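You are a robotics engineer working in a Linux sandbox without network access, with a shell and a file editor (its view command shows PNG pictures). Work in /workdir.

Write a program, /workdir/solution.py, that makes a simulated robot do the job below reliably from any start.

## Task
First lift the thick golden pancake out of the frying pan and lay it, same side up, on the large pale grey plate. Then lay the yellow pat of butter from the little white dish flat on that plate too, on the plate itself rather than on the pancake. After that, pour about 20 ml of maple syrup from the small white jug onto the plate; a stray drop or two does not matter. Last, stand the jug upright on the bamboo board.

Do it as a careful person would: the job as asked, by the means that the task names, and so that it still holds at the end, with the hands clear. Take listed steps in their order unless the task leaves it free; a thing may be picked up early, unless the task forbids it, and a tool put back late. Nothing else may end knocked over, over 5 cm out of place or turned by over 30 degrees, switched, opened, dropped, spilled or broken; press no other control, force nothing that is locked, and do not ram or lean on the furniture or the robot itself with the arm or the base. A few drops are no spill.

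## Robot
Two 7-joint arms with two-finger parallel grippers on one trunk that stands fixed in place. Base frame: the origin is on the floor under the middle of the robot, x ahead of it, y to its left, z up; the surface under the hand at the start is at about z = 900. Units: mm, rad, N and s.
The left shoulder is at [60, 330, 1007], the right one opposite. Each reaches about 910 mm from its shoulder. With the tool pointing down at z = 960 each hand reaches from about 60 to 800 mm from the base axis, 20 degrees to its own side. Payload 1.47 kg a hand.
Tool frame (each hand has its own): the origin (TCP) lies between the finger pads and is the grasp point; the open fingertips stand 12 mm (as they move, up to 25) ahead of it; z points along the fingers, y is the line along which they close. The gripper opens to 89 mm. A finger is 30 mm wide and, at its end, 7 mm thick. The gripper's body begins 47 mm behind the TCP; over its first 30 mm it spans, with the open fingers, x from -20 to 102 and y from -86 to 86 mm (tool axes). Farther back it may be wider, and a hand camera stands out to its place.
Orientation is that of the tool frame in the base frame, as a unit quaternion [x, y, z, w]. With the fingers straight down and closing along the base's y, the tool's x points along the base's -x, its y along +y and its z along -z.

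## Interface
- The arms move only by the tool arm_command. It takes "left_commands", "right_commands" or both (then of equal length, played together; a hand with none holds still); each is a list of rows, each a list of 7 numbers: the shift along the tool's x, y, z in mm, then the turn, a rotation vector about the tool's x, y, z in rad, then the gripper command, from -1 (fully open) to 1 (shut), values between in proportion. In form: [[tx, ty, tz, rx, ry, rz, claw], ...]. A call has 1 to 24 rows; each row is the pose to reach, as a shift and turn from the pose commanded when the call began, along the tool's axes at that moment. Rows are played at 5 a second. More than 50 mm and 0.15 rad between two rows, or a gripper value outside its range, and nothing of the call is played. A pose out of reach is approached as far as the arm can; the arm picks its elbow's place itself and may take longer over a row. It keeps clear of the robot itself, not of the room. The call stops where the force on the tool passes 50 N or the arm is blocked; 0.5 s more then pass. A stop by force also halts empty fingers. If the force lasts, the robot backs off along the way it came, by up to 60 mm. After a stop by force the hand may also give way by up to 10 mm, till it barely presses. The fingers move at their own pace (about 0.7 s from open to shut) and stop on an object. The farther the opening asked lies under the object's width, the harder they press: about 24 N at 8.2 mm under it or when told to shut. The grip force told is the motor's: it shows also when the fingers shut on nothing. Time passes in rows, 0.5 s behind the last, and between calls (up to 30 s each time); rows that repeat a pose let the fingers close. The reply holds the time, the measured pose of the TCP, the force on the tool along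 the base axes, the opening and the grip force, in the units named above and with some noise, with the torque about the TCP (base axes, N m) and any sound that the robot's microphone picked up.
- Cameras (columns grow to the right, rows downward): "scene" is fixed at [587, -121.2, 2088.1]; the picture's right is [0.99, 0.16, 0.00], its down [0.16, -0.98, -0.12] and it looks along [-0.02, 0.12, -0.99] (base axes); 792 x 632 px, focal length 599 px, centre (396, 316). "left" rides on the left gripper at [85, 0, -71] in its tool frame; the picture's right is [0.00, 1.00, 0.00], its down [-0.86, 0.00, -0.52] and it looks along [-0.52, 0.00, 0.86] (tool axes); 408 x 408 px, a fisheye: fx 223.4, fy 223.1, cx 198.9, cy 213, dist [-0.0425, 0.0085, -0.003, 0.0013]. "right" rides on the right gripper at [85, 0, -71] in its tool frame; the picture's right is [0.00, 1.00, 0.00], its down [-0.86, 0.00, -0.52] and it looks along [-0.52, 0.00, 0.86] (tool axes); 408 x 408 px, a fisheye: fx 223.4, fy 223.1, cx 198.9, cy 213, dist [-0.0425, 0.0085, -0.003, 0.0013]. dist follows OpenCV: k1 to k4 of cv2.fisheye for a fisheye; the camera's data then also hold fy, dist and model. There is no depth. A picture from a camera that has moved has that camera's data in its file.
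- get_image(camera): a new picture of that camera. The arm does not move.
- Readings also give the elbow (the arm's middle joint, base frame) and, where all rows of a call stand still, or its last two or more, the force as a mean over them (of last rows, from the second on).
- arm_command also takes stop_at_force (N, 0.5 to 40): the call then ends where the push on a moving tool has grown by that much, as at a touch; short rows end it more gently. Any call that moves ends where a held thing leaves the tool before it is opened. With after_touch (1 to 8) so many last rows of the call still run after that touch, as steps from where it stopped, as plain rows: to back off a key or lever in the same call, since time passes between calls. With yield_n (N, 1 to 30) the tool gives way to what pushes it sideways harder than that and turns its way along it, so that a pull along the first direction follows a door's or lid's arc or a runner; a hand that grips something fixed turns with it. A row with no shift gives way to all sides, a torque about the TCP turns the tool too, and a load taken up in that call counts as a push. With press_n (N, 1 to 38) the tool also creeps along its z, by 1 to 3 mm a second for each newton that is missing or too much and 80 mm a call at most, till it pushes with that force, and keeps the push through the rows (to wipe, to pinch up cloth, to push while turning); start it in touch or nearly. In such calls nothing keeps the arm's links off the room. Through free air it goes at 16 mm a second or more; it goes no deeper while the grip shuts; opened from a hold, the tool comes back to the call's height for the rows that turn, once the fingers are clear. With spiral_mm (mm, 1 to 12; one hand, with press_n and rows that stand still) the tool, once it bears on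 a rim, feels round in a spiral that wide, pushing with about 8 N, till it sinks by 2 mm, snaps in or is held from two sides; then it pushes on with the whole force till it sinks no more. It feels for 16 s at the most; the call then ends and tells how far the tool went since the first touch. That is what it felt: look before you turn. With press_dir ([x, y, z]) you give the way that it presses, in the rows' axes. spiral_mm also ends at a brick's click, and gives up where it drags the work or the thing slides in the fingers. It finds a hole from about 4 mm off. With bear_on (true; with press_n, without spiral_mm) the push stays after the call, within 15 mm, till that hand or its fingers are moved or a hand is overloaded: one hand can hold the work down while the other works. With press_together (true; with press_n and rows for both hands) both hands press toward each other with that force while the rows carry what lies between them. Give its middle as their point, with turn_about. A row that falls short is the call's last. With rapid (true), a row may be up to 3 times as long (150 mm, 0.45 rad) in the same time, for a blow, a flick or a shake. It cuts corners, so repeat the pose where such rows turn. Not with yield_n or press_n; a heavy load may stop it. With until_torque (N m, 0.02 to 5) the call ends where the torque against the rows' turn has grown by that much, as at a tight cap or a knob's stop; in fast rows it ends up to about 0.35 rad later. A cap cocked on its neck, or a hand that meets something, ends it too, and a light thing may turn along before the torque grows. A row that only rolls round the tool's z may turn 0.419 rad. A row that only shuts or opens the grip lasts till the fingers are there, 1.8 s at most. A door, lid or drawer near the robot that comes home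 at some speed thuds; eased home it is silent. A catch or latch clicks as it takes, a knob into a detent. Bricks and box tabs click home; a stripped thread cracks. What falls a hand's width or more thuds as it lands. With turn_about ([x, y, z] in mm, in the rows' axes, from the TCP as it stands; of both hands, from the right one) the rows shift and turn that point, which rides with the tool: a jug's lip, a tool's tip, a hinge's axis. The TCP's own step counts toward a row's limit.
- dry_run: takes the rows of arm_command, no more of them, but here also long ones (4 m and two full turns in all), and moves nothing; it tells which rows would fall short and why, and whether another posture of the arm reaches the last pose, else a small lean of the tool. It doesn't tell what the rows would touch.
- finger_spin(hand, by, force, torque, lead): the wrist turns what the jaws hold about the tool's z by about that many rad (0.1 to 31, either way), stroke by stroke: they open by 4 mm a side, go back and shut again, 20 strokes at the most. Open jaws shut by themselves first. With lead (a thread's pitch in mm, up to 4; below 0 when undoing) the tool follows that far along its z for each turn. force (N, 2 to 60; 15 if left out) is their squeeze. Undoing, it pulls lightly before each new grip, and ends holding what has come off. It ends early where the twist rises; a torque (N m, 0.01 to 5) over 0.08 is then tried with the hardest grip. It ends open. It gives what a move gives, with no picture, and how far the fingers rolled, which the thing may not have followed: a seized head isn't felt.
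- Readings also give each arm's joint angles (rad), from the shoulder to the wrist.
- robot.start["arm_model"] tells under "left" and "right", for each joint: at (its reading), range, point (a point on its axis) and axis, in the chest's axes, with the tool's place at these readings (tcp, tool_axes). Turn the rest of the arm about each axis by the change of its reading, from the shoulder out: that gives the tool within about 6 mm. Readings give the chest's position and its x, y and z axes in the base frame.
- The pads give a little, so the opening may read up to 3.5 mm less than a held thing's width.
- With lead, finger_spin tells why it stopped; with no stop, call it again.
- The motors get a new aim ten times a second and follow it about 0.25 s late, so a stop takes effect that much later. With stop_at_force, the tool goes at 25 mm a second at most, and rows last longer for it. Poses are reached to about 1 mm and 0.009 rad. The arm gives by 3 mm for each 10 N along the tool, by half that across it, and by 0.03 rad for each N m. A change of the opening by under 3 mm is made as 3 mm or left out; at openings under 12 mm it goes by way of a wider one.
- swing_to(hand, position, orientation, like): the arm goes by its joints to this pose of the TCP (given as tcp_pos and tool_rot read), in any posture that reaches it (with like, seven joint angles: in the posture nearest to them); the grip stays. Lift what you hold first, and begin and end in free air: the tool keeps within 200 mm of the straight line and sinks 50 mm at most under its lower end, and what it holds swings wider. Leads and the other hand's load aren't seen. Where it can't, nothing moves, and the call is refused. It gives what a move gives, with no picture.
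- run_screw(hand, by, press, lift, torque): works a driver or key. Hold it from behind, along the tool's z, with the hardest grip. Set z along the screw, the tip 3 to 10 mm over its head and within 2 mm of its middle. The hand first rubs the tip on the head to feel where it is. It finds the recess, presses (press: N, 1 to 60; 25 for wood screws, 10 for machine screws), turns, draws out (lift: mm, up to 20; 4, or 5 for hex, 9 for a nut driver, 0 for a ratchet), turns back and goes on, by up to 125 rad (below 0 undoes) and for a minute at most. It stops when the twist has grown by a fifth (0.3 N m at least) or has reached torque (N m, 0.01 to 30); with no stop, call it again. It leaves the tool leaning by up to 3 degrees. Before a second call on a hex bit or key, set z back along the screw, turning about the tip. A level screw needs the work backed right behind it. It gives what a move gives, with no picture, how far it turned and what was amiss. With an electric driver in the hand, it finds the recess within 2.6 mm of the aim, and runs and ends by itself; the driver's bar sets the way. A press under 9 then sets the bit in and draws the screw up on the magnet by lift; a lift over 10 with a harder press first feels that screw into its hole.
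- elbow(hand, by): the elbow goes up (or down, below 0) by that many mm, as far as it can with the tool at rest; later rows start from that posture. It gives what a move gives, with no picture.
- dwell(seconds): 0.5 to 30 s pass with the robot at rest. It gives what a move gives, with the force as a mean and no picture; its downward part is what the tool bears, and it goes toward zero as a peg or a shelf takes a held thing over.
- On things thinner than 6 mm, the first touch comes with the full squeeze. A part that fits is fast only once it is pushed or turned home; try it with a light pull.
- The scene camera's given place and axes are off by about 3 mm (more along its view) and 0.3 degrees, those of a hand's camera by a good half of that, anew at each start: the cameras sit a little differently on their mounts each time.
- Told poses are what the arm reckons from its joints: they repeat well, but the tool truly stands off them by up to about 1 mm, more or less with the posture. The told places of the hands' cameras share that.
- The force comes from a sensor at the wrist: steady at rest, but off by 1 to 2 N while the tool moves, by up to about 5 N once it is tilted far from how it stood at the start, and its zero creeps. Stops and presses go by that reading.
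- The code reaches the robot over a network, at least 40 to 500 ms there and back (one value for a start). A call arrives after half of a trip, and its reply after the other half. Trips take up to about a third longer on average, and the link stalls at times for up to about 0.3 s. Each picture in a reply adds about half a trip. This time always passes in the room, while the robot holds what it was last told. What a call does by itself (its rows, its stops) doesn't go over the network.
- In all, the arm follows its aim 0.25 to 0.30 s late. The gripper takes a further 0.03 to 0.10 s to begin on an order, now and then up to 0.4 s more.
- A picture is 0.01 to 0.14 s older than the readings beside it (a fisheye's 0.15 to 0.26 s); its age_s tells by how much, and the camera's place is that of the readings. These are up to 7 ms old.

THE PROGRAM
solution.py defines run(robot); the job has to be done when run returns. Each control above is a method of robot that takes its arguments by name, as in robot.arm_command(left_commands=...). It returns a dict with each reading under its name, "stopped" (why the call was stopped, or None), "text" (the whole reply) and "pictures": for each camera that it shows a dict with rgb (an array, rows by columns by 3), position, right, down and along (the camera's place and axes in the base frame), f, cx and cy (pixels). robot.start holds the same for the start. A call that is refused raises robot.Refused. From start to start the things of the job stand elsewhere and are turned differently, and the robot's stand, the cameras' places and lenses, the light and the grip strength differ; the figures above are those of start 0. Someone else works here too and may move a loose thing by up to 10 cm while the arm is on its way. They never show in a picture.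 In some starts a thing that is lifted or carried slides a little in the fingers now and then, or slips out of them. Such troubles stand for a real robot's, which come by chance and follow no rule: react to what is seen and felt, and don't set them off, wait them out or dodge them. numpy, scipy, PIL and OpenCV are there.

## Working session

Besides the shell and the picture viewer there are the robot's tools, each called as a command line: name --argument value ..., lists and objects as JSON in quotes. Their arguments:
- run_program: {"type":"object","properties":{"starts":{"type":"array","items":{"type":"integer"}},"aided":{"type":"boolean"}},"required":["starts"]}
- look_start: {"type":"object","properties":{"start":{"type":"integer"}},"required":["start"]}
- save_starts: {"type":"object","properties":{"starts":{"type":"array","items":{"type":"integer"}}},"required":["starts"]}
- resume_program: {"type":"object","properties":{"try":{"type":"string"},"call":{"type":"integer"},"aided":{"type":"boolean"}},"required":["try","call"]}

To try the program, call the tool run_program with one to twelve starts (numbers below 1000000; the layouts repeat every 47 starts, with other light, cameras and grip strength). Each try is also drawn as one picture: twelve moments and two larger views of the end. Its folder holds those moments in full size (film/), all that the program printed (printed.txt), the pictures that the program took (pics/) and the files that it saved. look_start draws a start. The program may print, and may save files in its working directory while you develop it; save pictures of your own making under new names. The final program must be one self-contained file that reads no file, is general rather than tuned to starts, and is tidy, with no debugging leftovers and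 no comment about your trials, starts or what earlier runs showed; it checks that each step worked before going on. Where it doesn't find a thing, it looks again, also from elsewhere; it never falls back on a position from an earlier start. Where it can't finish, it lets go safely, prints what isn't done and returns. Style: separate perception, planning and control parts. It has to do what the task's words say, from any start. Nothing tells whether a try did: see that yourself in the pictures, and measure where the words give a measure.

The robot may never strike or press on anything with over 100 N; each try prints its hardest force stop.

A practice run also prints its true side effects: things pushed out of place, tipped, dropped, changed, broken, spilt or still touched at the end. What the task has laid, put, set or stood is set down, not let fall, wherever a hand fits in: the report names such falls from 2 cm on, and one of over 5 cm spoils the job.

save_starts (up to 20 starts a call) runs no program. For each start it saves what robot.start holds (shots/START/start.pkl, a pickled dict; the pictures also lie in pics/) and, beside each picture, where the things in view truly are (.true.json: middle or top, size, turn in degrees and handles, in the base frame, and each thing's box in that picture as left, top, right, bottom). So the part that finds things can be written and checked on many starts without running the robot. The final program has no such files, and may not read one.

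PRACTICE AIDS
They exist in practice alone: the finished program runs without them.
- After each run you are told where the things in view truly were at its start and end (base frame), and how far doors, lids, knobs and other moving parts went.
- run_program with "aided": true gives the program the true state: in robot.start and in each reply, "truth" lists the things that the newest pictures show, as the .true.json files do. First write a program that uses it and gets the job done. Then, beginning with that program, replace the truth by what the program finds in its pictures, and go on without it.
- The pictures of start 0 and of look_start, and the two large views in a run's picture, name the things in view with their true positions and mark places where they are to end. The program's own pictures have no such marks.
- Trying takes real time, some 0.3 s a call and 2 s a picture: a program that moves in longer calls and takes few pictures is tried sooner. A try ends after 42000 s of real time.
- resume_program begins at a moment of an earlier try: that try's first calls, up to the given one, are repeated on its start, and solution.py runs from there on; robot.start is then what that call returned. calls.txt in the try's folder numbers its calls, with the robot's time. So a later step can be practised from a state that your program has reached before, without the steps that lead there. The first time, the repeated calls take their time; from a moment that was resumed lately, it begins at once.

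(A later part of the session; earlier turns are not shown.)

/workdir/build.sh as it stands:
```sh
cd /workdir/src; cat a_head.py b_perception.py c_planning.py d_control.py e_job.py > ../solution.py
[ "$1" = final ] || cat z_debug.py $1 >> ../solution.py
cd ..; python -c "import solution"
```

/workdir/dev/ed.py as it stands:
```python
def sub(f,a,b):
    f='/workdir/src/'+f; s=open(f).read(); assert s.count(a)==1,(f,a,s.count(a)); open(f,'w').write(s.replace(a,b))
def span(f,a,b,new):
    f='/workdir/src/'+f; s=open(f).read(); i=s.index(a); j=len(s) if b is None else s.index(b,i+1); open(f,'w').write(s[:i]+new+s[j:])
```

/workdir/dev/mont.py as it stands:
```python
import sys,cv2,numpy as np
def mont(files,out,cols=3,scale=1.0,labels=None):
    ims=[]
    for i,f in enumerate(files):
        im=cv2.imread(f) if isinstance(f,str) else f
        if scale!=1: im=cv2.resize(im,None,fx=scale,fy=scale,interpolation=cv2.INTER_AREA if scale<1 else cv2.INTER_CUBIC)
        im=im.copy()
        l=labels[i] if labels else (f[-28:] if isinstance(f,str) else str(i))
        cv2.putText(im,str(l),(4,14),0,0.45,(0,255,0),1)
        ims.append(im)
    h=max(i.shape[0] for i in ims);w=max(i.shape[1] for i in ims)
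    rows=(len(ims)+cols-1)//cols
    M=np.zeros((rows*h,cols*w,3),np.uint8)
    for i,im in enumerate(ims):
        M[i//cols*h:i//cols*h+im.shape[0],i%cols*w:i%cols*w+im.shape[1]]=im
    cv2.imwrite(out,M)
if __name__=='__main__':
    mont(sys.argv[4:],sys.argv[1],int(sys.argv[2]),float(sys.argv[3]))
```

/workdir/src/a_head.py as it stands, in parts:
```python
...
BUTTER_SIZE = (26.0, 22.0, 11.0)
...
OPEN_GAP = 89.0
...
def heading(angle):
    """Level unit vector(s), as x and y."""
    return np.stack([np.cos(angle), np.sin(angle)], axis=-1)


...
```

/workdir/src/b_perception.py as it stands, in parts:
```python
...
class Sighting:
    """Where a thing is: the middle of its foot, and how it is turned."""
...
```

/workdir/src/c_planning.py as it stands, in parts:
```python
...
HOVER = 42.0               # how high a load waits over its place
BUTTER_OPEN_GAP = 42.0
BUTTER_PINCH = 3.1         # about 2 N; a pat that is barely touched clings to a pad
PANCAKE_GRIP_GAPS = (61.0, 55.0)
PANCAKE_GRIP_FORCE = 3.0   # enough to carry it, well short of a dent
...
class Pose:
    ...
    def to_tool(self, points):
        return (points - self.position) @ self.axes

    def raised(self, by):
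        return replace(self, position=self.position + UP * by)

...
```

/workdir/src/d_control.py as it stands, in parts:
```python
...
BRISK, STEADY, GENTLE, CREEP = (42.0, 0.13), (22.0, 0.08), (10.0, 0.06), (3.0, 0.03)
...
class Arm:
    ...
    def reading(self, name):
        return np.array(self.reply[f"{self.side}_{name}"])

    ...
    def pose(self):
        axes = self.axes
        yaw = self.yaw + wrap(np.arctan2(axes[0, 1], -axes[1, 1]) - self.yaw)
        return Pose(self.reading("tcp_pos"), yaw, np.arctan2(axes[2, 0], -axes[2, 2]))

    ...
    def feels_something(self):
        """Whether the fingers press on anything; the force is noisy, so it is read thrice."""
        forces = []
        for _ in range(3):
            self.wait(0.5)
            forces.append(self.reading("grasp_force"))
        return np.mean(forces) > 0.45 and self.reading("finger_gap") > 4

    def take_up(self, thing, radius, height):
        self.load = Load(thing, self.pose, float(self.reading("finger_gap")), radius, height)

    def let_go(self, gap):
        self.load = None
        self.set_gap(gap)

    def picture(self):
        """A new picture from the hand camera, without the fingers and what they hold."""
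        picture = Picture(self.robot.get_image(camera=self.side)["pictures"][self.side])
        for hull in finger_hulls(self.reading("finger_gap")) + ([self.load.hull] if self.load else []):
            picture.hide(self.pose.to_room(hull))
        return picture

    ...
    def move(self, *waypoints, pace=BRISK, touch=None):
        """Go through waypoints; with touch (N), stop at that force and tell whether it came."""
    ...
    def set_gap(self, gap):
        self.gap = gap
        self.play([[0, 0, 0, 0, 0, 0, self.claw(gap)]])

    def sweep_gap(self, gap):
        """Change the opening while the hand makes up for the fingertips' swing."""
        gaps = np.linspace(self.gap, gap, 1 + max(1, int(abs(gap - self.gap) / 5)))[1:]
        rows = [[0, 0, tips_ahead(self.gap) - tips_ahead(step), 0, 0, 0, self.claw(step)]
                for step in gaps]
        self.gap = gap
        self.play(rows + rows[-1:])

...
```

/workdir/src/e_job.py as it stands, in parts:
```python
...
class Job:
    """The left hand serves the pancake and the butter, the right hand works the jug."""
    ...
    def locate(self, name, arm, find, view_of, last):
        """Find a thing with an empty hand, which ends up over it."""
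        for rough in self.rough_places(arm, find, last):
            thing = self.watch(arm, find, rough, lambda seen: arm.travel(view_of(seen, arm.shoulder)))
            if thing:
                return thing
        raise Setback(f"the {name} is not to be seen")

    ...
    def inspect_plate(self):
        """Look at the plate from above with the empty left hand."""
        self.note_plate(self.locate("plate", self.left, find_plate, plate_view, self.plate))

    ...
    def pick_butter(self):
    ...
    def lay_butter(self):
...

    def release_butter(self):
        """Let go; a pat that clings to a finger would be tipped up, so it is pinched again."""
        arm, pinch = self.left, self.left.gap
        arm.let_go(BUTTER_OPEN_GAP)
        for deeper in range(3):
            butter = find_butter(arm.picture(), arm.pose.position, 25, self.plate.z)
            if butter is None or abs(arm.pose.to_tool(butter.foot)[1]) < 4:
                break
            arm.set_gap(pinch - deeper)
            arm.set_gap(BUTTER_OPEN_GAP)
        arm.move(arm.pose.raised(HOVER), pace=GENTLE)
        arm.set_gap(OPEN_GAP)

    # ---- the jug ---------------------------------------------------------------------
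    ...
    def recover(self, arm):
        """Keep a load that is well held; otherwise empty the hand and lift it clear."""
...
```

```bash
cd /workdir; cat src/b_perception.py
```

```text
# ======================================================================================
# Perception
# ======================================================================================

@dataclass(frozen=True)
class Sighting:
    """Where a thing is: the middle of its foot, and how it is turned."""
    xy: np.ndarray
    z: float
    yaw: float = 0.0

    @property
    def foot(self):
        return at_height(self.xy, self.z)


class Picture:
    """A camera picture that is read at places in the room."""

    def __init__(self, data):
        self.rgb = np.asarray(data["rgb"], np.float32)
        self.position = np.array(data["position"], float)
        self.axes = np.array([data["right"], data["down"], data["along"]], float)
        self.focal = np.array([data["f"], data.get("fy", data["f"])])
        self.centre = np.array([data["cx"], data["cy"]]) - 0.5
        self.fisheye = data["dist"] if data.get("model") == "fisheye" else None
        self.usable = np.ones(self.rgb.shape[:2], np.uint8)
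        if self.fisheye is not None:
            rows, columns = np.indices(self.usable.shape)
            off_axis = np.hypot(columns - self.centre[0], rows - self.centre[1])
            behind_palm = rows > self.centre[1] + 0.56 * self.focal[1]
            self.usable[(off_axis > 0.97 * self.focal[0]) | behind_palm] = 0

    def pixels(self, points):
        local = (points - self.position) @ self.axes.T
        if self.fisheye is None:
            return local[..., :2] / local[..., 2:] * self.focal + self.centre
        sideways = np.linalg.norm(local[..., :2], axis=-1, keepdims=True) + 1e-9
        angle = np.arctan2(sideways, local[..., 2:])
        bent = angle * np.polyval([*self.fisheye[::-1], 1.0], angle ** 2)
        return local[..., :2] / sideways * bent * self.focal + self.centre

    def hide(self, points):
        """Leave out the part of the picture that a convex body covers."""
        outline = cv2.convexHull(np.round(self.pixels(points)).astype(np.int32))
        cv2.fillConvexPoly(self.usable, outline, 0)

    def read(self, points):
        """The colours at a two-dimensional array of points, and which of them are in view."""
        pixels = self.pixels(points).astype(np.float32)
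        colour = cv2.remap(self.rgb, pixels, None, cv2.INTER_LINEAR,
                           borderMode=cv2.BORDER_REPLICATE)
        return colour, cv2.remap(self.usable, pixels, None, cv2.INTER_NEAREST) > 0

    def top_view(self, centre, half_width, z, cell):
        """The level plane at height z in square cells: their places, colours and visibility."""
        steps = np.arange(-half_width, half_width + cell, cell)
        places = np.stack(np.meshgrid(centre[0] + steps, centre[1] + steps), axis=-1)
        return (places, *self.read(at_height(places, z)))

    def along_ray(self, xy, z, new_z):
        """Where what seems to be at xy on height z is, if it is really on height new_z."""
        eye = self.position
        return eye[:2] + (xy - eye[:2]) * (eye[2] - new_z) / (eye[2] - z)


def paleness(colour):
    """High for white, low for dark or strongly coloured things; a logarithm."""
    return np.log(colour.min(axis=-1) + 15.0)


def orangeness(colour):
    return (colour[..., 0] - colour[..., 2]) / (colour[..., 0] + colour[..., 2] + 15.0)


def yellowness(colour):
    return np.log((np.minimum(colour[..., 0], colour[..., 1]) + 25.0) / (colour[..., 2] + 25.0))


def ring_mean(image, inner, outer, cell):
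    """At each cell of a top view, the mean over a ring around it."""
    steps = np.arange(-int(outer / cell), int(outer / cell) + 1) * cell
    radius = np.hypot(*np.meshgrid(steps, steps))
    ring = ((radius >= inner) & (radius <= outer)).astype(np.float32)
    return cv2.filter2D(image.astype(np.float32), -1, ring / ring.sum())


def rises(image, faint):
    """At each cell, the way in which the image rises: of length one, unless the rise is faint."""
    slope = np.stack(np.gradient(image)[::-1], axis=-1)
    return slope / np.hypot(np.linalg.norm(slope, axis=-1, keepdims=True), faint)


def roundness(rise, radius, cell):
    """At each cell, how well the rises on a circle around it point inward."""
    steps = np.arange(-int(radius / cell) - 2, int(radius / cell) + 3) * cell
    offsets = np.meshgrid(steps, steps)
    ring = np.abs(np.hypot(*offsets) - radius) < 2.5
    return sum(cv2.filter2D(rise[..., axis], -1, -offsets[axis] * ring / (radius * ring.sum()))
               for axis in (0, 1))


def peaks(score, places, least, count):
    """The places of the highest local maxima of a top view, best first."""
    found = (score == ndimage.maximum_filter(score, 11)) & (score > least)
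    return places[found][np.argsort(-score[found])[:count]]


def placed(points, placements):
    """A thing's own points as they stand in the room for each placement (x, y, yaw)."""
    along, across = heading(placements[:, 2:]), heading(placements[:, 2:] + np.pi / 2)
    xy = placements[:, None, :2] + points[:, :1] * along + points[:, 1:2] * across
    return at_height(xy, points[:, 2])


def best_placement(score, xy, spread, yaws):
    """Coarse-to-fine search for the (x, y, yaw) that scores best; gives it and its score."""
    shifts = np.arange(-spread, spread + 1, 2.0)
    trials = np.array(list(product(xy[0] + shifts, xy[1] + shifts, yaws)))
    step = np.array([2.0, 2.0, yaws[1] - yaws[0]])
    around = np.array(list(product((-1, 0, 1), repeat=3)))
    for share in (0.7, 0.5, 0.35, 0.2, 0.1):
        trials = trials[np.argmax(score(trials))] + around * step * share
    scores = score(trials)
    return trials[np.argmax(scores)], float(scores.max())


def fit_rim(picture, ware, xy):
    """Fit the rim's circle to the edges near it; gives its middle and the share that fits.

    The radius is fitted too, as no lens has quite the focal length that is told.
    """
    rays, radius = heading(np.linspace(0, 2 * np.pi, 90, endpoint=False)), ware.radius
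    for band in (10.0, 4.0):
        radii = radius + np.arange(-band, band + 0.5, 0.5)
        colour, seen = picture.read(at_height(xy + rays[:, None] * radii[:, None], ware.rim_z))
        fall = -ndimage.gaussian_filter1d(colour.min(axis=-1), 2.0, axis=1, order=1, mode="nearest")
        edges = xy + rays * radii[fall.argmax(axis=1), None]
        sharp = seen.all(axis=1) & (fall.max(axis=1) > 2.0)
        for _ in range(8):
            miss = distance(edges, xy) - radius
            weight = sharp / np.hypot(1, miss / 1.5)
            slopes = np.column_stack([rays, np.ones(len(rays))]) * weight[:, None]
            *shift, growth = np.linalg.lstsq(slopes, miss * weight, rcond=None)[0]
            xy, radius = xy + shift, np.clip(radius + growth, 0.93 * ware.radius, 1.06 * ware.radius)
    return xy, (sharp & (np.abs(miss) < 2.0)).sum() / max(seen.all(axis=1).sum(), 40)


def find_crockery(picture, near, within, ware):
    """A round, smooth, pale thing of the given size."""
    cell = 2.5
    places, colour, seen = picture.top_view(near, within + ware.radius + 15, ware.rim_z, cell)
    rise = rises(ndimage.gaussian_filter(paleness(colour), 0.7), 0.06) * seen[..., None]
    plain = ~seen | ((np.linalg.norm(rise, axis=-1) < 0.7) & (np.abs(orangeness(colour)) < 0.17))
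    score = roundness(rise, ware.radius, cell) * (ring_mean(plain, 0, ware.radius - 8, cell) > 0.4)
    by_chance = 24.0 / ware.radius   # the smaller a circle, the better clutter imitates it
    for xy in peaks(score * (distance(places, near) < within), places, by_chance, 3):
        xy, fitting = fit_rim(picture, ware, xy)
        if fitting > 0.5:
            return Sighting(xy, ware.floor_z)
    return None


def find_plate(picture, near, within):
    return find_crockery(picture, near, within, PLATE)


def find_dish(picture, near, within):
    return find_crockery(picture, near, within, DISH)


def find_pancake(picture, near, within):
    """The browned disc of the right size that is roundest and has the darkest surroundings.

    How large it looks tells whether it lies up in the pan or down on the plate or the counter.
    """
    cell, plane = 1.5, PAN_FLOOR_Z + PANCAKE_HEIGHT
    places, colour, seen = picture.top_view(near, within + 90, plane, cell)
    colour = cv2.GaussianBlur(colour, (0, 0), 0.8)
    red, green = colour[..., 0], colour[..., 1]
    browned = seen & (orangeness(colour) > 0.17) & (red - green > 0.08 * red + 3)
    browned = ndimage.binary_fill_holes(ndimage.binary_closing(browned, iterations=2))
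    labels, _ = ndimage.label(ndimage.binary_opening(browned, iterations=4))
    discs = []
    for label, box in enumerate(ndimage.find_objects(labels), 1):
        crust = places[box][labels[box] == label]
        middle, radius = crust.mean(axis=0), np.sqrt(len(crust) / np.pi) * cell
        stretch = distance(crust, middle).max() / radius
        if (0.65 < radius / PANCAKE_CRUST_RADIUS < 1.3 and stretch < 1.35
                and distance(middle, near) < within):
            around = seen & (np.abs(distance(places, middle) - 1.9 * radius) < 0.3 * radius)
            ground = np.percentile(green[around], 75)
            doubt = stretch ** 2 * (ground + 15) / (np.median(red[labels == label]) + 15)
            discs.append((doubt, ground, label, middle, radius))
    if not discs:
        return None
    _, ground, label, middle, radius = min(discs, key=lambda disc: disc[0])
    sides = seen & ((yellowness(colour) > 0.14) | (green > 1.4 * ground + 20))
    body = (labels == label) | (sides & (distance(places, middle) < 1.5 * radius))
    body = ndimage.binary_opening(ndimage.binary_fill_holes(body), iterations=6)
    drop = (picture.position[2] - plane) * (PANCAKE_CRUST_RADIUS / radius - 1)
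    floor = PAN_FLOOR_Z if drop < 24 or picture.fisheye is None else PLATE.floor_z
    xy = picture.along_ray(places[body].mean(axis=0), plane, floor + 0.6 * PANCAKE_HEIGHT)
    return Sighting(xy, floor)


def box_edges(length, width):
    """Points along the four sides of a rectangle, and the way out of it at each."""
    points, outward = [], []
    for axis, side, share in product((0, 1), (-1, 1), np.linspace(-0.8, 0.8, 10)):
        normal = side * np.eye(3)[axis]
        points.append((normal + share * np.eye(3)[1 - axis]) * [length / 2, width / 2, 0])
        outward.append(normal)
    return np.array(points), np.array(outward)


def find_butter(picture, near, within, floor_z):
    """The flat-lying pat; its yaw is that of its long side.

    Glare and shadows change its colour, so it is known by its outline: a rectangle of the
    right size that is brighter or yellower than its ground along all four sides.
    """
    cell = 1.0
    places, colour, seen = picture.top_view(near, within + 30, floor_z + BUTTER_SIZE[2], cell)
    colour = cv2.GaussianBlur(colour, (0, 0), 1.0)
    features = (yellowness(colour), 0.006), (np.log(colour[..., 0] + 25), 0.012)
    edges = [rises(feature, faint) * seen[..., None] for feature, faint in features]
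    outline, normals = box_edges(*BUTTER_SIZE[:2])

    def fit(placements):
        cells = ((placed(outline, placements)[..., :2] - places[0, 0]) / cell).astype(np.float32)
        inward = -placed(normals, placements * [0, 0, 1])[..., :2]
        agreement = [(cv2.remap(rise, cells, None, cv2.INTER_LINEAR) * inward).sum(axis=-1)
                     for rise in edges]
        sides = (np.maximum(agreement, 0) ** 3).reshape(2, len(placements), 4, -1).mean(axis=(0, 3))
        return (sides.mean(axis=1) + sides.min(axis=1)) / 2

    score = roundness(sum(edges) / 2, BUTTER_SIZE[0] / 2, cell)
    fits = [best_placement(fit, xy, 8.0, np.arange(0, np.pi, np.pi / 12))
            for xy in peaks(score * (distance(places, near) < within), places, 0.1, 6)]
    placement, quality = max(fits, key=lambda found: found[1], default=(None, 0.0))
    find_butter.q = [round(f[1], 2) for f in fits]
    if quality < 0.36:
        return None
    return Sighting(placement[:2], floor_z, wrap(placement[2], np.pi))


def jug_edges():
    """Pairs of points on the white jug and just off it, as seen from above.

    They come in three groups: round the rim, along the handle, round the syrup.
    """
    round_rim = heading(np.radians([side * angle for side in (-1, 1) for angle in range(50, 150, 9)]))
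    rim = [at_height(round_rim * (JUG_RIM + offset), JUG_HEIGHT - 1) for offset in (-2, 2)]
    spine = [(s, np.interp(s, (-54, -45, -35), (60, 66, 68))) for s in np.linspace(-54, -32, 12)]
    handle = [np.array([(s, side * (6.5 + offset), z) for s, z in spine for side in (-1, 1)])
              for offset in (-2.5, 2.5)]
    round_neck = heading(np.linspace(0, 2 * np.pi, 24, endpoint=False))
    syrup = [at_height(round_neck * (JUG_RIM - 2), JUG_HEIGHT), at_height(round_neck * 13, 55.0)]
    return [np.concatenate(groups) for groups in zip(rim, handle, syrup)]


def find_jug(picture, near, within, floor_z=COUNTER_Z):
    """The upright jug: a white ring with a handle round dark syrup. Its yaw is the spout's."""
    cell = 2.0
    places, colour, seen = picture.top_view(near, within + 50, floor_z + 62, cell)
    pale = paleness(colour)
    ring = ring_mean(pale, JUG_NECK + 1, JUG_RIM + 2, cell)
    score = np.minimum(ring - ring_mean(pale, 0, 14, cell),
                       3 * (ring - ring_mean(pale, 38, 48, cell)) + 0.5)
    on_jug, off_jug = (points + UP * floor_z for points in jug_edges())

    def fit(placements):
        on, off = (paleness(picture.read(placed(points, placements))[0])
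                   for points in (on_jug, off_jug))
        contrast = (on - off).reshape(-1, 3, 24) / np.array([0.6, 0.6, 1.5])[:, None]
        groups = np.tanh(contrast).mean(axis=2)
        return 0.7 * groups.mean(axis=1) + 0.3 * groups[:, 1:].min(axis=1)

    fits = [best_placement(fit, xy, 4.0, np.arange(0, 2 * np.pi, np.pi / 18))
            for xy in peaks(score * seen * (distance(places, near) < within), places, 0.2, 4)]
    placement, quality = max(fits, key=lambda found: found[1], default=(None, 0.0))
    find_jug.q = sorted([round(f[1], 2) for f in fits])[::-1]
    if quality < 0.43:
        return None
    return Sighting(placement[:2], floor_z, wrap(placement[2]))


def find_room_on_board(picture, near, within):
    """Places on the bare bamboo board, and how far each is from its edge or anything on it."""
    cell = 3.0
    places, colour, seen = picture.top_view(near, within, BOARD_Z, cell)
    wood = seen & (orangeness(cv2.GaussianBlur(colour, (0, 0), 0.8)) > 0.17)
    labels, count = ndimage.label(ndimage.binary_opening(wood, iterations=2))
    sizes = ndimage.sum(wood, labels, range(1, count + 1)) * cell ** 2
    if count == 0 or sizes.max() < 150 ** 2:
        return None
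    board = labels == 1 + np.argmax(sizes)
    room = ndimage.distance_transform_edt(np.pad(board, 1))[1:-1, 1:-1] * cell
    return places[board], room[board]


def whole_area(places, blob, hidden):
    """A blob's area in cells; where its edge is hidden, it is taken to run on evenly."""
    offsets = places[blob] - places[blob].mean(axis=0)
    radii, angles = np.hypot(*offsets.T), np.arctan2(offsets[:, 1], offsets[:, 0])
    count = 36
    sectors = np.floor(angles / (2 * np.pi) * count).astype(int) % count
    outermost = np.ravel(ndimage.maximum_position(radii, sectors, np.arange(count)))
    shown = np.flatnonzero(~ndimage.binary_dilation(hidden, iterations=3)[blob][outermost])
    if len(shown) == 0:
        return blob.sum()
    edge = radii[outermost]
    full = np.maximum(edge, np.interp(np.arange(count), shown, edge[shown], period=count))
    return blob.sum() * np.sum(full ** 2) / np.sum(edge ** 2)


def puddle_volume(picture, spot):
    """The ml of syrup at a spot on the plate, by the puddle's size and the depth of its colour."""
    cell = 1.0
    places, colour, seen = picture.top_view(spot, 100, PLATE.floor_z + 2, cell)
    if not (seen & (distance(places, spot) < 10)).any():
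        return None
    colour = cv2.GaussianBlur(colour, (0, 0), 1.0)
    tint = orangeness(colour)
    amber = seen & (tint > min(np.percentile(tint[seen], 15), 0.08) + 0.14)
    amber = ndimage.binary_fill_holes(ndimage.binary_closing(amber, iterations=2))
    labels, _ = ndimage.label(ndimage.binary_opening(amber, iterations=3))
    at_spot = labels[(distance(places, spot) < 25) & (labels > 0)]
    if at_spot.size == 0:
        return 0.0
    puddle = labels == np.bincount(at_spot).argmax()
    bare = seen & ~amber
    bare &= colour[..., 2] >= np.median(colour[bare][:, 2])
    redness = np.log((colour[..., 0] + 1) / (colour[..., 1] + 1))
    depth = SYRUP_DEPTH_PER_REDNESS * (np.median(redness[puddle]) - np.median(redness[bare]))
    puddle_volume.q = (int(puddle.sum()), int(whole_area(places, puddle, ~seen)), round(float(depth), 2))
    return float(whole_area(places, puddle, ~seen) * cell ** 2 * max(depth, 0.0) / 1000)
```

```bash
cd /workdir; cat src/z_debug.py src/x_rel.py src/x_rel0.txt src/x_dump.py; cat dev/ed.py; ls; ls tries 2>/dev/null | tail -30
```

```text
# ---- development log (not part of the final program)
import pickle as _pickle, time as _time, sys as _sys
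_plain_run = run
class _Spy:
    def __init__(s, robot):
        s._r = robot; s.start = robot.start; s.Refused = robot.Refused; s.n = 0; s.last = robot.start
        s.log = open('log.txt', 'w', buffering=1); s.calls = 0
    def __getattr__(s, name):
        def call(**kw):
            f = _sys._getframe(1); st = []
            while f:
                if f.f_code.co_name not in ('play', 'move', 'run', 'attempt', '<lambda>', '<module>', 'picture', 'watch', 'locate', 'w') and f.f_globals is globals(): st.append(f.f_code.co_name)
                f = f.f_back
            o = getattr(s._r, name)(**kw); s.calls += 1
            if name == 'get_image':
                c = kw['camera']; p = dict(o['pictures'][c]); p['truth'] = o.get('truth')
                p['read'] = {k: v for k, v in s.last.items() if k not in ('pictures', 'text', 'truth')}
                _pickle.dump(p, open(f'p{s.n:03d}_{c}_{st[0]}.pkl', 'wb'))
                t = o.get('truth') or []
                t = t.get('things', t) if isinstance(t, dict) else t
                T = ' '.join(f"{x['name'].split()[-1]}={','.join(str(int(v)) for v in x['centre'])}" + (f"/{x['tilt']}" if 'jug' in x['name'] else '') for x in t if x['name'] in ('golden pancake', 'butter pat', 'syrup jug', 'serving plate'))
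                print(f"{s.calls} PIC {s.n} {c} {T}", file=s.log); s.n += 1
            elif name == 'dry_run':
                print(s.calls, 'dry', o['text'][:70].replace('\n', ' '), file=s.log)
            else:
                s.last = o; h = kw.get('hand') or ('left' if 'left_commands' in kw else 'right')
                extra = [l for l in o['text'].split('\n') if l and not l.startswith(('left', 'right', 'chest', 'clock', 'stopped'))]
                print(s.calls, o['clock'], '<'.join(st[:2]), h[0], *np.round(o[h + '_tcp_pos']).astype(int), 'Fz', o[h + '_force'][2], 'gap', o[h + '_finger_gap'], o[h + '_grasp_force'], (o['stopped'] or '')[28:75], *[e[:80] for e in extra], file=s.log)
            return o
        return call
def run(robot):
    spy = _Spy(robot); G = globals()
    def logged(name):
        g = G[name]
        def w(*a, **k):
            t = _time.process_time(); r = g(*a, **k)
            print('   ', name, (f'{r.xy[0]:.1f} {r.xy[1]:.1f} {r.z:.0f} yaw {np.degrees(r.yaw):.0f}' if isinstance(r, Sighting) else r), getattr(w, 'q', ''), f'{_time.process_time() - t:.2f}s', file=spy.log)
            return r
        G[name] = w
    for n in ('find_plate', 'find_dish', 'find_pancake', 'find_butter', 'find_jug', 'puddle_volume', 'jug_spot'): logged(n)
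    u = SyrupMeter.update
    def update(m, tilt, area):
        u(m, tilt, area); print(f'    METER {np.degrees(tilt):.1f} {area:.1f} {m.poured:.1f}', file=spy.log)
    SyrupMeter.update = update
    _plain_run(spy)
def see(arm):
    o = arm.robot.get_image(camera='left'); t = o.get('truth'); t = t.get('things', t) if isinstance(t, dict) else t
    b = [x for x in t if x['name'] == 'butter pat']
    arm.b = np.array(b[0]['centre'])
    return round(float(arm.pose.to_tool(arm.b)[1]), 1)
def rel(robot):
    spy = _Spy(robot)
    arm = Arm.__new__(Arm); arm.robot = spy; arm.side = 'left'; arm.reply = robot.start; arm.gap = 25.; arm.yaw = -1.7; arm.load = None
    p0 = arm.pose; p = replace(p0, position=p0.position + [-5, -55, 0])
    arm.move(p0.raised(5), p.raised(5), p, pace=GENTLE)
    c = arm.claw; ahead = at_height(heading(p.yaw), 0.)
    def at(x=0, y=0, h=0, t=0): return Pose(p.position + ahead * x + p.axes[:, 1] * y + UP * h, p.yaw + t, p.lean)
    def st(): y = see(arm); return f'{y:.0f}/{arm.b[2] - 912:.0f}'
    for k in range(10):
        arm.set_gap(42); arm.set_gap(25)
        arm.set_gap(38); out = [st()]
        arm.move(at(h=15.5), pace=CREEP); out.append(st())
        arm.set_gap(15); out.append(st())
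        arm.move(at(h=7.8), pace=CREEP); out.append(st() + f" F{arm.reading('force')[2]}")
        arm.set_gap(21); arm.move(at(h=18), pace=CREEP); out.append(st())
        print(*out)
        arm.set_gap(42); b = find_butter(arm.picture(), arm.b, 20, 906.)
        p = Pose.bringing(low_corner(25), b.foot + 2.5 * UP, p.yaw + wrap(b.yaw - p.yaw, np.pi / 2), p.lean); ahead = at_height(heading(p.yaw), 0.)
        arm.move(at(h=15), p, pace=GENTLE)
def run(robot): rel(robot)
def see(arm):
    o = arm.robot.get_image(camera='left'); t = o.get('truth'); t = t.get('things', t) if isinstance(t, dict) else t
    b = [x for x in t if x['name'] == 'butter pat']
    arm.b = np.array(b[0]['centre'])
    return round(float(arm.pose.to_tool(arm.b)[1]), 1)
def rel(robot):
    spy = _Spy(robot)
    arm = Arm.__new__(Arm); arm.robot = spy; arm.side = 'left'; arm.reply = robot.start; arm.gap = 25.; arm.yaw = -1.7; arm.load = None
def _dump(self):
    arm = self.right
    if not arm.load: self.pick_jug()
    spot = np.array([430., -230.])
    def t(a): return pour_pose(arm.load, spot, arm.shoulder, np.radians(a))
    arm.move(t(15).raised(50), pace=STEADY)
    arm.move(*[t(a) for a in range(20, 100, 4)], pace=STEADY); self.robot.dwell(seconds=3.0)
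    with suppress(Setback): arm.move(*[t(a) for a in range(100, 133, 4)], pace=STEADY)
    self.robot.dwell(seconds=10.0); arm.picture()
    arm.move(*[t(a) for a in range(128, 0, -4)], pace=STEADY)
    raise SystemExit
Job.stand_jug = _dump
_run2 = run
def run(robot):
    with suppress(SystemExit): _run2(robot)
def sub(f,a,b):
    f='/workdir/src/'+f; s=open(f).read(); assert s.count(a)==1,(f,a,s.count(a)); open(f,'w').write(s.replace(a,b))
def span(f,a,b,new):
    f='/workdir/src/'+f; s=open(f).read(); i=s.index(a); j=len(s) if b is None else s.index(b,i+1); open(f,'w').write(s[:i]+new+s[j:])
build.sh
dev
pics
runs
shots
solution.py
src
start0
```

```bash
cd /workdir; sed -n '/def pick_butter/,/---- the jug/p' /tmp/sol_021.py; ls runs | tail -40; cat dev/rl.py; grep -n -i -A28 'find_dish' runs/030_start26/log.txt | sed -n 1,60p
```

```text
    def pick_butter(self):
        arm = self.left
        grip, gap = butter_grip(self.butter, arm.shoulder)
        arm.set_gap(BUTTER_OPEN_GAP)
        arm.move(grip.raised(20), pace=GENTLE)
        if arm.move(grip, pace=CREEP, touch=3.0):
            raise Setback("the fingers met something on their way to the butter")
        arm.set_gap(gap)
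        if not arm.feels_something():
            arm.set_gap(gap - 3)
            if not arm.feels_something():
                raise Setback("the fingers missed the butter")
        arm.take_up(self.butter, BUTTER_SIZE[0] * 0.7, BUTTER_SIZE[2])
        arm.move(grip.raised(HOVER), pace=GENTLE)

    def lay_butter(self):
        arm = self.left

        def laid():
            return butter_laid(arm.load, self.plate, self.pancake, arm.shoulder)

        self.bring_to_plate(arm, lambda: laid().raised(HOVER))
        self.set_down(arm, laid(), BUTTER_OPEN_GAP)
        arm.set_gap(OPEN_GAP)

    # ---- the jug ---------------------------------------------------------------------
021_start18
021_start19
021_start20
021_start22
021_start23
021_start24
021_start6
022_start2
022_start3
022_start4
022_start5
022_start7
022_start8
022_start9
023_start3
024_start3
025_start3
026_start3
027_start3
028_start3
029_start3
030_start0
030_start25
030_start26
030_start27
030_start28
030_start29
030_start30
030_start31
030_start32
030_start33
030_start34
031_start3
032_start3
033_start3
034_start3
035_start3
036_start3
037_start3
038_start3
import pickle,glob,numpy as np,cv2,sys
from mont import mont
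fs=sorted(glob.glob(sorted(glob.glob('/workdir/runs/0*'))[-1]+'/p*.pkl'))
fs=fs[:12]+fs[-6:]
mont([np.ascontiguousarray(pickle.load(open(f,'rb'))['rgb'][190:350,120:280,::-1]) for f in fs],'/tmp/m.png',6,1.4,[f.split('/')[-1][:4] for f in fs])
41:    find_dish 370.8 292.2 908 yaw 0  0.07s
42-30 47.0 travel<serve_butter l 370 297 994 Fz -0.2 gap 88.8 0.1 
43-31 PIC 10 left pancake=419,107,922 plate=375,90,912 pat=370,300,914 jug=382,-240,940/0
44:    find_dish 369.6 300.0 908 yaw 0  0.01s
45-    find_butter 369.8 300.2 908 yaw 7 [0.92, 0.13, 0.14, 0.14, 0.1, 0.11] 0.05s
46-32 48.5 travel<serve_butter l 370 305 994 Fz -0.3 gap 88.8 0.0 
47-33 PIC 11 left pancake=419,107,922 plate=375,90,912 pat=370,300,914 jug=382,-240,940/0
48:    find_dish 369.6 300.0 908 yaw 0  0.01s
49-    find_butter 369.9 300.2 908 yaw 6 [0.92, 0.14, 0.08, 0.15, 0.14, 0.11] 0.05s
50-34 50.1 set_gap<pick_butter l 370 305 994 Fz -0.1 gap 42.4 0.0 
51-35 51.6 pick_butter<serve_butter l 369 305 959 Fz 0.0 gap 42.4 0.0 
52-36 53.7 pick_butter<serve_butter l 370 305 940 Fz 0.3 gap 42.4 0.1 
53-37 54.8 set_gap<pick_butter l 370 305 940 Fz 0.4 gap 25.6 1.1 
54-38 55.8 set_gap<pick_butter l 370 305 940 Fz 1.3 gap 22.4 2.3 
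55-39 57.0 wait<feels_something r 300 -500 1197 Fz -0.2 gap 88.8 0.1 
56-40 58.1 wait<feels_something r 300 -500 1197 Fz -0.2 gap 88.8 0.2 
57-41 59.3 wait<feels_something r 300 -500 1197 Fz -0.1 gap 88.8 0.1 
58-42 61.0 pick_butter<serve_butter l 369 304 981 Fz -0.3 gap 22.4 1.0 
59-43 63.3 approach<bring l 337 136 981 Fz 0.1 gap 22.4 0.8 
60-44 PIC 12 left pancake=419,107,922 plate=375,90,912 pat=335,131,954 jug=382,-240,940/0
61-    find_plate 373.0 91.5 906 yaw 0  0.02s
62-45 64.5 approach<bring l 335 137 980 Fz 0.1 gap 22.4 1.5 
63-46 PIC 13 left pancake=419,107,922 plate=375,90,912 pat=333,132,953 jug=382,-240,940/0
64-    find_plate 373.3 91.9 906 yaw 0  0.02s
65-47 67.0 lower<lay_butter l 336 137 939 Fz 0.4 gap 22.4 0.8 
66-48 68.1 set_gap<let_go l 336 137 939 Fz 0.4 gap 42.4 0.1 
67-49 PIC 14 left pancake=419,107,922 plate=375,90,912 pat=334,132,912 jug=382,-240,940/0
68-    find_butter 333.9 132.5 906 yaw 70 [0.84] 0.01s
69-50 70.1 release_butter<lay_butter l 336 137 981 Fz 0.4 gap 42.4 0.0 
70-51 71.4 set_gap<release_butter l 336 136 981 Fz 0.2 gap 88.8 0.0 
71-52 74.7 travel<inspect_plate l 341 116 1043 Fz -0.8 gap 88.8 0.0 
72-53 PIC 15 left pancake=419,107,922 plate=375,90,912 pat=334,132,912 jug=382,-240,940/0
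73-    find_plate 374.5 90.8 906 yaw 0  0.02s
74-54 75.9 travel<inspect_plate l 343 116 1044 Fz -0.8 gap 88.8 0.0 
75-55 PIC 16 left pancake=419,107,922 plate=375,90,912 pat=334,132,912 jug=382,-240,940/0
76-    find_plate 374.6 91.0 906 yaw 0  0.02s
```

```bash
cd /workdir/dev; cat > /tmp/e1.py <<'EOF'
import sys; sys.path.insert(0,'/workdir/dev')
from ed import *
sub('c_planning.py','''BUTTER_PINCH = 3.1         # about 2 N; a pat that is barely touched clings to a pad
''','')
sub('d_control.py','''    def sweep_gap(self, gap):''','''    def pinch(self, gap):
        """Close with a short last step, so that the fingers arrive softly."""
        self.set_gap(gap + 4)
        self.set_gap(gap)

    def sweep_gap(self, gap):''')
span('e_job.py','''        arm.set_gap(gap)
        arm.set_gap(gap - BUTTER_PINCH)''','''    def lay_butter''','''        arm.pinch(gap)
        if not arm.feels_something():
            arm.set_gap(gap - 3)
        arm.take_up(self.butter, BUTTER_SIZE[0] * 0.7, BUTTER_SIZE[2])
        arm.move(grip.raised(HOVER), pace=GENTLE)

''')
span('e_job.py','''    def release_butter(self):''','''    # ---- the jug''','''    def release_butter(self):
        """Let go; a pat that clings to a finger would be tipped up, so it is pinched again."""
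        arm, gap = self.left, self.left.gap
        arm.let_go(gap + 13)
        arm.picture()
        arm.move(arm.pose.raised(8), pace=CREEP)
        arm.picture()
        arm.move(arm.pose.raised(8), pace=CREEP)
        arm.picture()
        arm.move(arm.pose.raised(HOVER - 16), pace=GENTLE)
        arm.set_gap(OPEN_GAP)

''')
EOF
python /tmp/e1.py
cat > /workdir/src/x_butter.py <<'EOF'
def see(arm):
    o = arm.robot.get_image(camera='left'); t = o.get('truth'); t = t.get('things', t) if isinstance(t, dict) else t
    b = [x for x in t if x['name'] == 'butter pat']
    if not b: return '-'
    b = np.array(b[0]['centre'])
    return f'{arm.pose.to_tool(b)[1]:.1f}/{b[2] - 912:.0f}'
def _rel(self):
    arm, gap = self.left, self.left.gap
    out = [f"gap {gap:.0f} {arm.reading('finger_gap')} F{arm.reading('grasp_force')}"]
    arm.let_go(gap + 13); out.append(see(arm))
    for _ in range(2):
        arm.move(arm.pose.raised(8), pace=CREEP); out.append(see(arm))
    arm.move(arm.pose.raised(HOVER - 16), pace=GENTLE); out.append(see(arm))
    arm.set_gap(OPEN_GAP); print(*out)
Job.release_butter = _rel
def _run(self):
    self.inspect_plate(); self.pancake = Sighting(self.plate.xy + 42 * heading(0.4), self.plate.z)
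    for k in range(3):
        try:
            self.butter = self.locate("butter", self.left, self.find_butter_or_dish, butter_view, self.butter)
            self.pick_butter(); self.lay_butter()
            self.butter = replace(self.butter, xy=self.left.pose.position[:2], z=self.plate.z, yaw=self.left.pose.yaw)
        except Setback as s:
            print(s); self.recover(self.left)
Job.run = _run
EOF
bash /workdir/build.sh x_butter.py
```

```text
(no output)
```

run_program --starts '[3,7,25,27,32,2]' --aided true

```text
start 3: the program ran to its end; ended at 108 s after 89 calls; force stops 0; side effects: none; picture: runs/039_start3/film.png
truly, at the start (base frame, mm): golden pancake middle [749.0, 359.0, 960.0]; serving plate middle [390.0, 150.0, 912.0], turned -90.0 degrees; butter pat middle [370.0, 350.0, 914.0]; syrup jug middle [356.0, -111.0, 940.0], turned -16.0 degrees; bamboo board top [662.0, -160.0, 918.0], turned -90.0 degrees; butter dish middle [370.0, 350.0, 910.0], turned -90.0 degrees; oven temperature dial middle [237.0, 315.0, 806.0], turned to 0.0 degrees (shut 0.0, open 260.0); front right knob middle [577.0, 365.0, 916.0], turned to 0.0 degrees (shut 0.0, open 160.0); back right knob middle [577.0, 445.0, 916.0], turned to 0.0 degrees (shut 0.0, open 160.0)
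truly, at the end (base frame, mm): golden pancake middle [749.0, 359.0, 960.0]; serving plate middle [390.0, 150.0, 912.0], turned -90.0 degrees; butter pat middle [334.0, 182.0, 912.0]; syrup jug middle [356.0, -111.0, 940.0], turned -16.0 degrees; bamboo board top [662.0, -160.0, 918.0], turned -90.0 degrees; butter dish middle [370.0, 350.0, 910.0], turned -90.0 degrees; front right knob middle [577.0, 365.0, 916.0], turned to 0.0 degrees (shut 0.0, open 160.0); back right knob middle [577.0, 445.0, 916.0], turned to 0.0 degrees (shut 0.0, open 160.0); small dark pancake middle [592.0, -528.0, 929.0]; back left knob middle [577.0, 525.0, 916.0], turned to 0.0 degrees (shut 0.0, open 160.0)
truly, parts that move: oven temperature dial turns from 0 (shut) to 260 (open) degrees: 0 at the start, 0 to 0 on the way, 0 at the end; front right knob turns from 0 (shut) to 160 (open) degrees: 0 at the start, 0 to 0 on the way, 0 at the end; back right knob turns from 0 (shut) to 160 (open) degrees: 0 at the start, 0 to 0 on the way, 0 at the end; back left knob turns from 0 (shut) to 160 (open) degrees: 0 at the start, 0 to 0 on the way, 0 at the end; front left knob turns from 0 (shut) to 160 (open) degrees: 0 at the start, 0 to 0 on the way, 0 at the end; oven mode dial turns from 0 (shut) to 270 (open) degrees: 0 at the start, 0 to 0 on the way, 0 at the end; top kitchen unit drawer slides from 0 (shut) to 475 (open) mm: 0 at the start, 0 to 0 on the way, 0 at the end; second kitchen unit drawer slides from 0 (shut) to 475 (open) mm: 0 at the start, 0 to 0 on the way, 0 at the end
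gap 25 24.8 F0.4 -0.1/0 -0.2/0 0.2/0 0.5/0
gap 25 25.2 F0.9 6.2/0 5.9/0 6.2/0 5.6/0
gap 25 25.2 F1.0 5.2/0 6.5/0 7.0/0 6.8/0

start 7: the program ran to its end; ended at 112 s after 77 calls; force stops 0; side effects: butter is still touched; picture: runs/039_start7/film.png
truly, at the start (base frame, mm): golden pancake middle [799.0, 309.0, 960.0]; serving plate middle [402.0, 60.0, 912.0], turned -88.0 degrees; butter pat middle [420.0, 300.0, 914.0]; syrup jug middle [393.0, -293.0, 940.0], turned -151.0 degrees; bamboo board top [712.0, -210.0, 918.0], turned -90.0 degrees; butter dish middle [420.0, 300.0, 910.0], turned -90.0 degrees
truly, at the end (base frame, mm): golden pancake middle [799.0, 309.0, 960.0]; serving plate middle [402.0, 60.0, 912.0], turned -88.0 degrees; butter pat middle [136.0, 307.0, 998.0]; syrup jug middle [393.0, -293.0, 940.0], turned -151.0 degrees; bamboo board top [712.0, -210.0, 918.0], turned -90.0 degrees; oven temperature dial middle [287.0, 265.0, 806.0], turned to 0.0 degrees (shut 0.0, open 260.0); butter dish middle [420.0, 300.0, 910.0], turned -90.0 degrees; small dark pancake middle [642.0, -578.0, 929.0]
truly, parts that move: oven mode dial turns from 0 (shut) to 270 (open) degrees: 0 at the start, 0 to 0 on the way, 0 at the end; back left knob turns from 0 (shut) to 160 (open) degrees: 0 at the start, 0 to 0 on the way, 0 at the end; front left knob turns from 0 (shut) to 160 (open) degrees: 0 at the start, 0 to 0 on the way, 0 at the end; back right knob turns from 0 (shut) to 160 (open) degrees: 0 at the start, 0 to 0 on the way, 0 at the end; oven temperature dial turns from 0 (shut) to 260 (open) degrees: 0 at the start, 0 to 0 on the way, 0 at the end; front right knob turns from 0 (shut) to 160 (open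) degrees: 0 at the start, 0 to 0 on the way, 0 at the end; top kitchen unit drawer slides from 0 (shut) to 475 (open) mm: 0 at the start, 0 to 0 on the way, 0 at the end; second kitchen unit drawer slides from 0 (shut) to 475 (open) mm: 0 at the start, 0 to 0 on the way, 0 at the end
gap 25 25.1 F1.2 -5.2/1 -7.0/5 -10.6/0 -11.0/0
gap 21 21.1 F1.2 5.9/0 6.7/3 9.7/6 20.5/27
the left arm fell short of its pose

start 25: the program ran to its end; ended at 116 s after 89 calls; force stops 0; side effects: none; picture: runs/039_start25/film.png
truly, at the start (base frame, mm): golden pancake middle [799.0, 359.0, 960.0]; serving plate middle [440.0, 150.0, 912.0], turned -90.0 degrees; butter pat middle [420.0, 350.0, 914.0]; syrup jug middle [499.0, -152.0, 940.0], turned 29.0 degrees; bamboo board top [712.0, -160.0, 918.0], turned -90.0 degrees; butter dish middle [420.0, 350.0, 910.0], turned -90.0 degrees; oven temperature dial middle [287.0, 315.0, 806.0], turned to 0.0 degrees (shut 0.0, open 260.0); front right knob middle [627.0, 365.0, 916.0], turned to 0.0 degrees (shut 0.0, open 160.0); top kitchen unit drawer middle [547.0, -92.0, 778.0], slid to 0.0 (shut 0.0, open 475.0); bamboo board middle [712.0, -160.0, 909.0], turned -90.0 degrees
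truly, at the end (base frame, mm): golden pancake middle [799.0, 359.0, 960.0]; serving plate middle [440.0, 150.0, 912.0], turned -90.0 degrees; butter pat middle [388.0, 182.0, 912.0]; syrup jug middle [499.0, -152.0, 940.0], turned 29.0 degrees; bamboo board top [712.0, -160.0, 918.0], turned -90.0 degrees; butter dish middle [420.0, 350.0, 910.0], turned -90.0 degrees; oven temperature dial middle [287.0, 315.0, 806.0], turned to 0.0 degrees (shut 0.0, open 260.0); front right knob middle [627.0, 365.0, 916.0], turned to 0.0 degrees (shut 0.0, open 160.0); back right knob middle [627.0, 445.0, 916.0], turned to 0.0 degrees (shut 0.0, open 160.0); back left knob middle [627.0, 525.0, 916.0], turned to 0.0 degrees (shut 0.0, open 160.0); small dark pancake middle [642.0, -528.0, 929.0]
truly, parts that move: oven temperature dial turns from 0 (shut) to 260 (open) degrees: 0 at the start, 0 to 0 on the way, 0 at the end; front right knob turns from 0 (shut) to 160 (open) degrees: 0 at the start, 0 to 0 on the way, 0 at the end; top kitchen unit drawer slides from 0 (shut) to 475 (open) mm: 0 at the start, 0 to 0 on the way, 0 at the end; oven mode dial turns from 0 (shut) to 270 (open) degrees: 0 at the start, 0 to 0 on the way, 0 at the end; back left knob turns from 0 (shut) to 160 (open) degrees: 0 at the start, 0 to 0 on the way, 0 at the end; back right knob turns from 0 (shut) to 160 (open) degrees: 0 at the start, 0 to 0 on the way, 0 at the end; front left knob turns from 0 (shut) to 160 (open) degrees: 0 at the start, 0 to 0 on the way, 0 at the end
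gap 25 23.1 F1.7 -3.8/0 -3.7/0 -3.6/0 -3.4/0
gap 22 21.3 F1.0 -4.0/0 -3.7/0 -4.0/0 -4.0/0
gap 21 21.6 F0.9 0.6/0 0.7/0 0.6/0 0.7/0

start 27: the program ran to its end; ended at 111 s after 89 calls; force stops 0; side effects: none; picture: runs/039_start27/film.png
truly, at the start (base frame, mm): golden pancake middle [799.0, 309.0, 960.0]; serving plate middle [440.0, 100.0, 912.0], turned -90.0 degrees; butter pat middle [420.0, 300.0, 914.0]; syrup jug middle [385.0, -125.0, 940.0], turned -24.0 degrees; bamboo board top [712.0, -210.0, 918.0], turned -90.0 degrees; butter dish middle [420.0, 300.0, 910.0], turned -90.0 degrees
truly, at the end (base frame, mm): golden pancake middle [799.0, 309.0, 960.0]; serving plate middle [440.0, 100.0, 912.0], turned -90.0 degrees; butter pat middle [414.0, 122.0, 912.0]; syrup jug middle [385.0, -125.0, 940.0], turned -24.0 degrees; bamboo board top [712.0, -210.0, 918.0], turned -90.0 degrees; butter dish middle [420.0, 300.0, 910.0], turned -90.0 degrees; oven temperature dial middle [287.0, 265.0, 806.0], turned to 0.0 degrees (shut 0.0, open 260.0); front right knob middle [627.0, 315.0, 916.0], turned to 0.0 degrees (shut 0.0, open 160.0); back right knob middle [627.0, 395.0, 916.0], turned to 0.0 degrees (shut 0.0, open 160.0); back left knob middle [627.0, 475.0, 916.0], turned to 0.0 degrees (shut 0.0, open 160.0); small dark pancake middle [642.0, -578.0, 929.0]
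truly, parts that move: oven mode dial turns from 0 (shut) to 270 (open) degrees: 0 at the start, 0 to 0 on the way, 0 at the end; back left knob turns from 0 (shut) to 160 (open) degrees: 0 at the start, 0 to 0 on the way, 0 at the end; front left knob turns from 0 (shut) to 160 (open) degrees: 0 at the start, 0 to 0 on the way, 0 at the end; back right knob turns from 0 (shut) to 160 (open) degrees: 0 at the start, 0 to 0 on the way, 0 at the end; oven temperature dial turns from 0 (shut) to 260 (open) degrees: 0 at the start, 0 to 0 on the way, 0 at the end; front right knob turns from 0 (shut) to 160 (open) degrees: 0 at the start, 0 to 0 on the way, 0 at the end; top kitchen unit drawer slides from 0 (shut) to 475 (open) mm: 0 at the start, 0 to 0 on the way, 0 at the end; second kitchen unit drawer slides from 0 (shut) to 475 (open) mm: 0 at the start, 0 to 0 on the way, 0 at the end
gap 25 25.1 F1.3 -0.6/0 -0.7/0 -0.6/0 -0.8/0
gap 25 24.8 F1.2 -0.4/0 0.1/0 -0.2/0 -0.6/0
gap 22 22.0 F1.4 -6.6/1 -6.5/5 -10.8/8 -25.0/0

start 32: the program ran to its end; ended at 108 s after 90 calls; force stops 0; side effects: none; picture: runs/039_start32/film.png
truly, at the start (base frame, mm): golden pancake middle [749.0, 409.0, 960.0]; serving plate middle [390.0, 200.0, 912.0], turned -90.0 degrees; butter pat middle [370.0, 400.0, 914.0]; syrup jug middle [376.0, 28.0, 940.0], turned -165.0 degrees; bamboo board top [662.0, -110.0, 918.0], turned -90.0 degrees; butter dish middle [370.0, 400.0, 910.0], turned -90.0 degrees; back right knob middle [577.0, 495.0, 916.0], turned to 0.0 degrees (shut 0.0, open 160.0); front right knob middle [577.0, 415.0, 916.0], turned to 0.0 degrees (shut 0.0, open 160.0); back left knob middle [577.0, 575.0, 916.0], turned to 0.0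 degrees (shut 0.0, open 160.0); front left knob middle [577.0, 655.0, 916.0], turned to 0.0 degrees (shut 0.0, open 160.0); bamboo board middle [662.0, -110.0, 909.0], turned -90.0 degrees; fork middle [650.0, -152.0, 929.0], turned -2.0 degrees; spoon middle [650.0, -195.0, 927.0], turned 1.0 degrees
truly, at the end (base frame, mm): golden pancake middle [749.0, 409.0, 960.0]; serving plate middle [440.0, 234.0, 912.0], turned -89.0 degrees; butter pat middle [393.0, 265.0, 912.0]; syrup jug middle [376.0, 28.0, 940.0], turned -165.0 degrees; bamboo board top [662.0, -110.0, 918.0], turned -90.0 degrees; butter dish middle [370.0, 400.0, 910.0], turned -90.0 degrees; front right knob middle [577.0, 415.0, 916.0], turned to 0.0 degrees (shut 0.0, open 160.0); back right knob middle [577.0, 495.0, 916.0], turned to 0.0 degrees (shut 0.0, open 160.0); back left knob middle [577.0, 575.0, 916.0], turned to 0.0 degrees (shut 0.0, open 160.0); small dark pancake middle [592.0, -478.0, 929.0]; frying pan middle [842.0, 393.0, 977.0], turned -4.0 degrees; front left knob middle [577.0, 655.0, 916.0], turned to 0.0 degrees (shut 0.0, open 160.0)
truly, parts that move: back right knob turns from 0 (shut) to 160 (open) degrees: 0 at the start, 0 to 0 on the way, 0 at the end; front right knob turns from 0 (shut) to 160 (open) degrees: 0 at the start, 0 to 0 on the way, 0 at the end; back left knob turns from 0 (shut) to 160 (open) degrees: 0 at the start, 0 to 0 on the way, 0 at the end; front left knob turns from 0 (shut) to 160 (open) degrees: 0 at the start, 0 to 0 on the way, 0 at the end; oven temperature dial turns from 0 (shut) to 260 (open) degrees: 0 at the start, 0 to 0 on the way, 0 at the end; oven mode dial turns from 0 (shut) to 270 (open) degrees: 0 at the start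, 0 to 0 on the way, 0 at the end
gap 25 25.7 F1.0 -5.9/1 -7.0/4 -9.6/7 8.2/0
gap 22 21.6 F0.1 -7.4/0 -7.9/4 -14.1/0 -14.6/0
gap 25 24.8 F0.8 -0.6/0 0.2/0 -0.5/0 -0.6/0

start 2: the program ran to its end; ended at 130 s after 91 calls; force stops 0; side effects: none; picture: runs/039_start2/film.png
truly, at the start (base frame, mm): golden pancake middle [749.0, 359.0, 960.0]; serving plate middle [350.0, 107.0, 912.0], turned 177.0 degrees; butter pat middle [370.0, 350.0, 914.0]; syrup jug middle [318.0, -138.0, 940.0], turned 47.0 degrees; bamboo board top [662.0, -160.0, 918.0], turned -90.0 degrees; butter dish middle [370.0, 350.0, 910.0], turned -90.0 degrees; bamboo board middle [662.0, -160.0, 909.0], turned -90.0 degrees; fork middle [650.0, -202.0, 929.0], turned -2.0 degrees; spoon middle [650.0, -245.0, 927.0], turned 1.0 degrees; top kitchen unit drawer middle [497.0, -92.0, 778.0], slid to 0.0 (shut 0.0, open 475.0); front right knob middle [577.0, 365.0, 916.0], turned to 0.0 degrees (shut 0.0, open 160.0)
truly, at the end (base frame, mm): golden pancake middle [749.0, 359.0, 960.0]; serving plate middle [350.0, 107.0, 912.0], turned 177.0 degrees; butter pat middle [283.0, 149.0, 922.0]; syrup jug middle [318.0, -138.0, 940.0], turned 47.0 degrees; bamboo board top [662.0, -160.0, 918.0], turned -90.0 degrees; butter dish middle [370.0, 350.0, 910.0], turned -90.0 degrees; oven temperature dial middle [237.0, 315.0, 806.0], turned to 0.0 degrees (shut 0.0, open 260.0); front right knob middle [577.0, 365.0, 916.0], turned to 0.0 degrees (shut 0.0, open 160.0); top kitchen unit drawer middle [497.0, -92.0, 778.0], slid to 0.0 (shut 0.0, open 475.0); small dark pancake middle [592.0, -528.0, 929.0]; back right knob middle [577.0, 445.0, 916.0],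 turned to 0.0 degrees (shut 0.0, open 160.0)
truly, parts that move: top kitchen unit drawer slides from 0 (shut) to 475 (open) mm: 0 at the start, 0 to 0 on the way, 0 at the end; front right knob turns from 0 (shut) to 160 (open) degrees: 0 at the start, 0 to 0 on the way, 0 at the end; back left knob turns from 0 (shut) to 160 (open) degrees: 0 at the start, 0 to 0 on the way, 0 at the end; back right knob turns from 0 (shut) to 160 (open) degrees: 0 at the start, 0 to 0 on the way, 0 at the end; front left knob turns from 0 (shut) to 160 (open) degrees: 0 at the start, 0 to 0 on the way, 0 at the end; oven mode dial turns from 0 (shut) to 270 (open) degrees: 0 at the start, 0 to 0 on the way, 0 at the end; oven temperature dial turns from 0 (shut) to 260 (open) degrees: 0 at the start, 0 to 0 on the way, 0 at the end
gap 25 25.1 F0.7 -6.2/0 -7.4/4 -9.6/7 10.8/0
gap 22 21.7 F0.0 -5.8/8 -6.1/8 -6.0/8 -39.3/8
gap 22 22.8 F2.0 1.3/7 2.3/7 2.4/8 22.5/10
```

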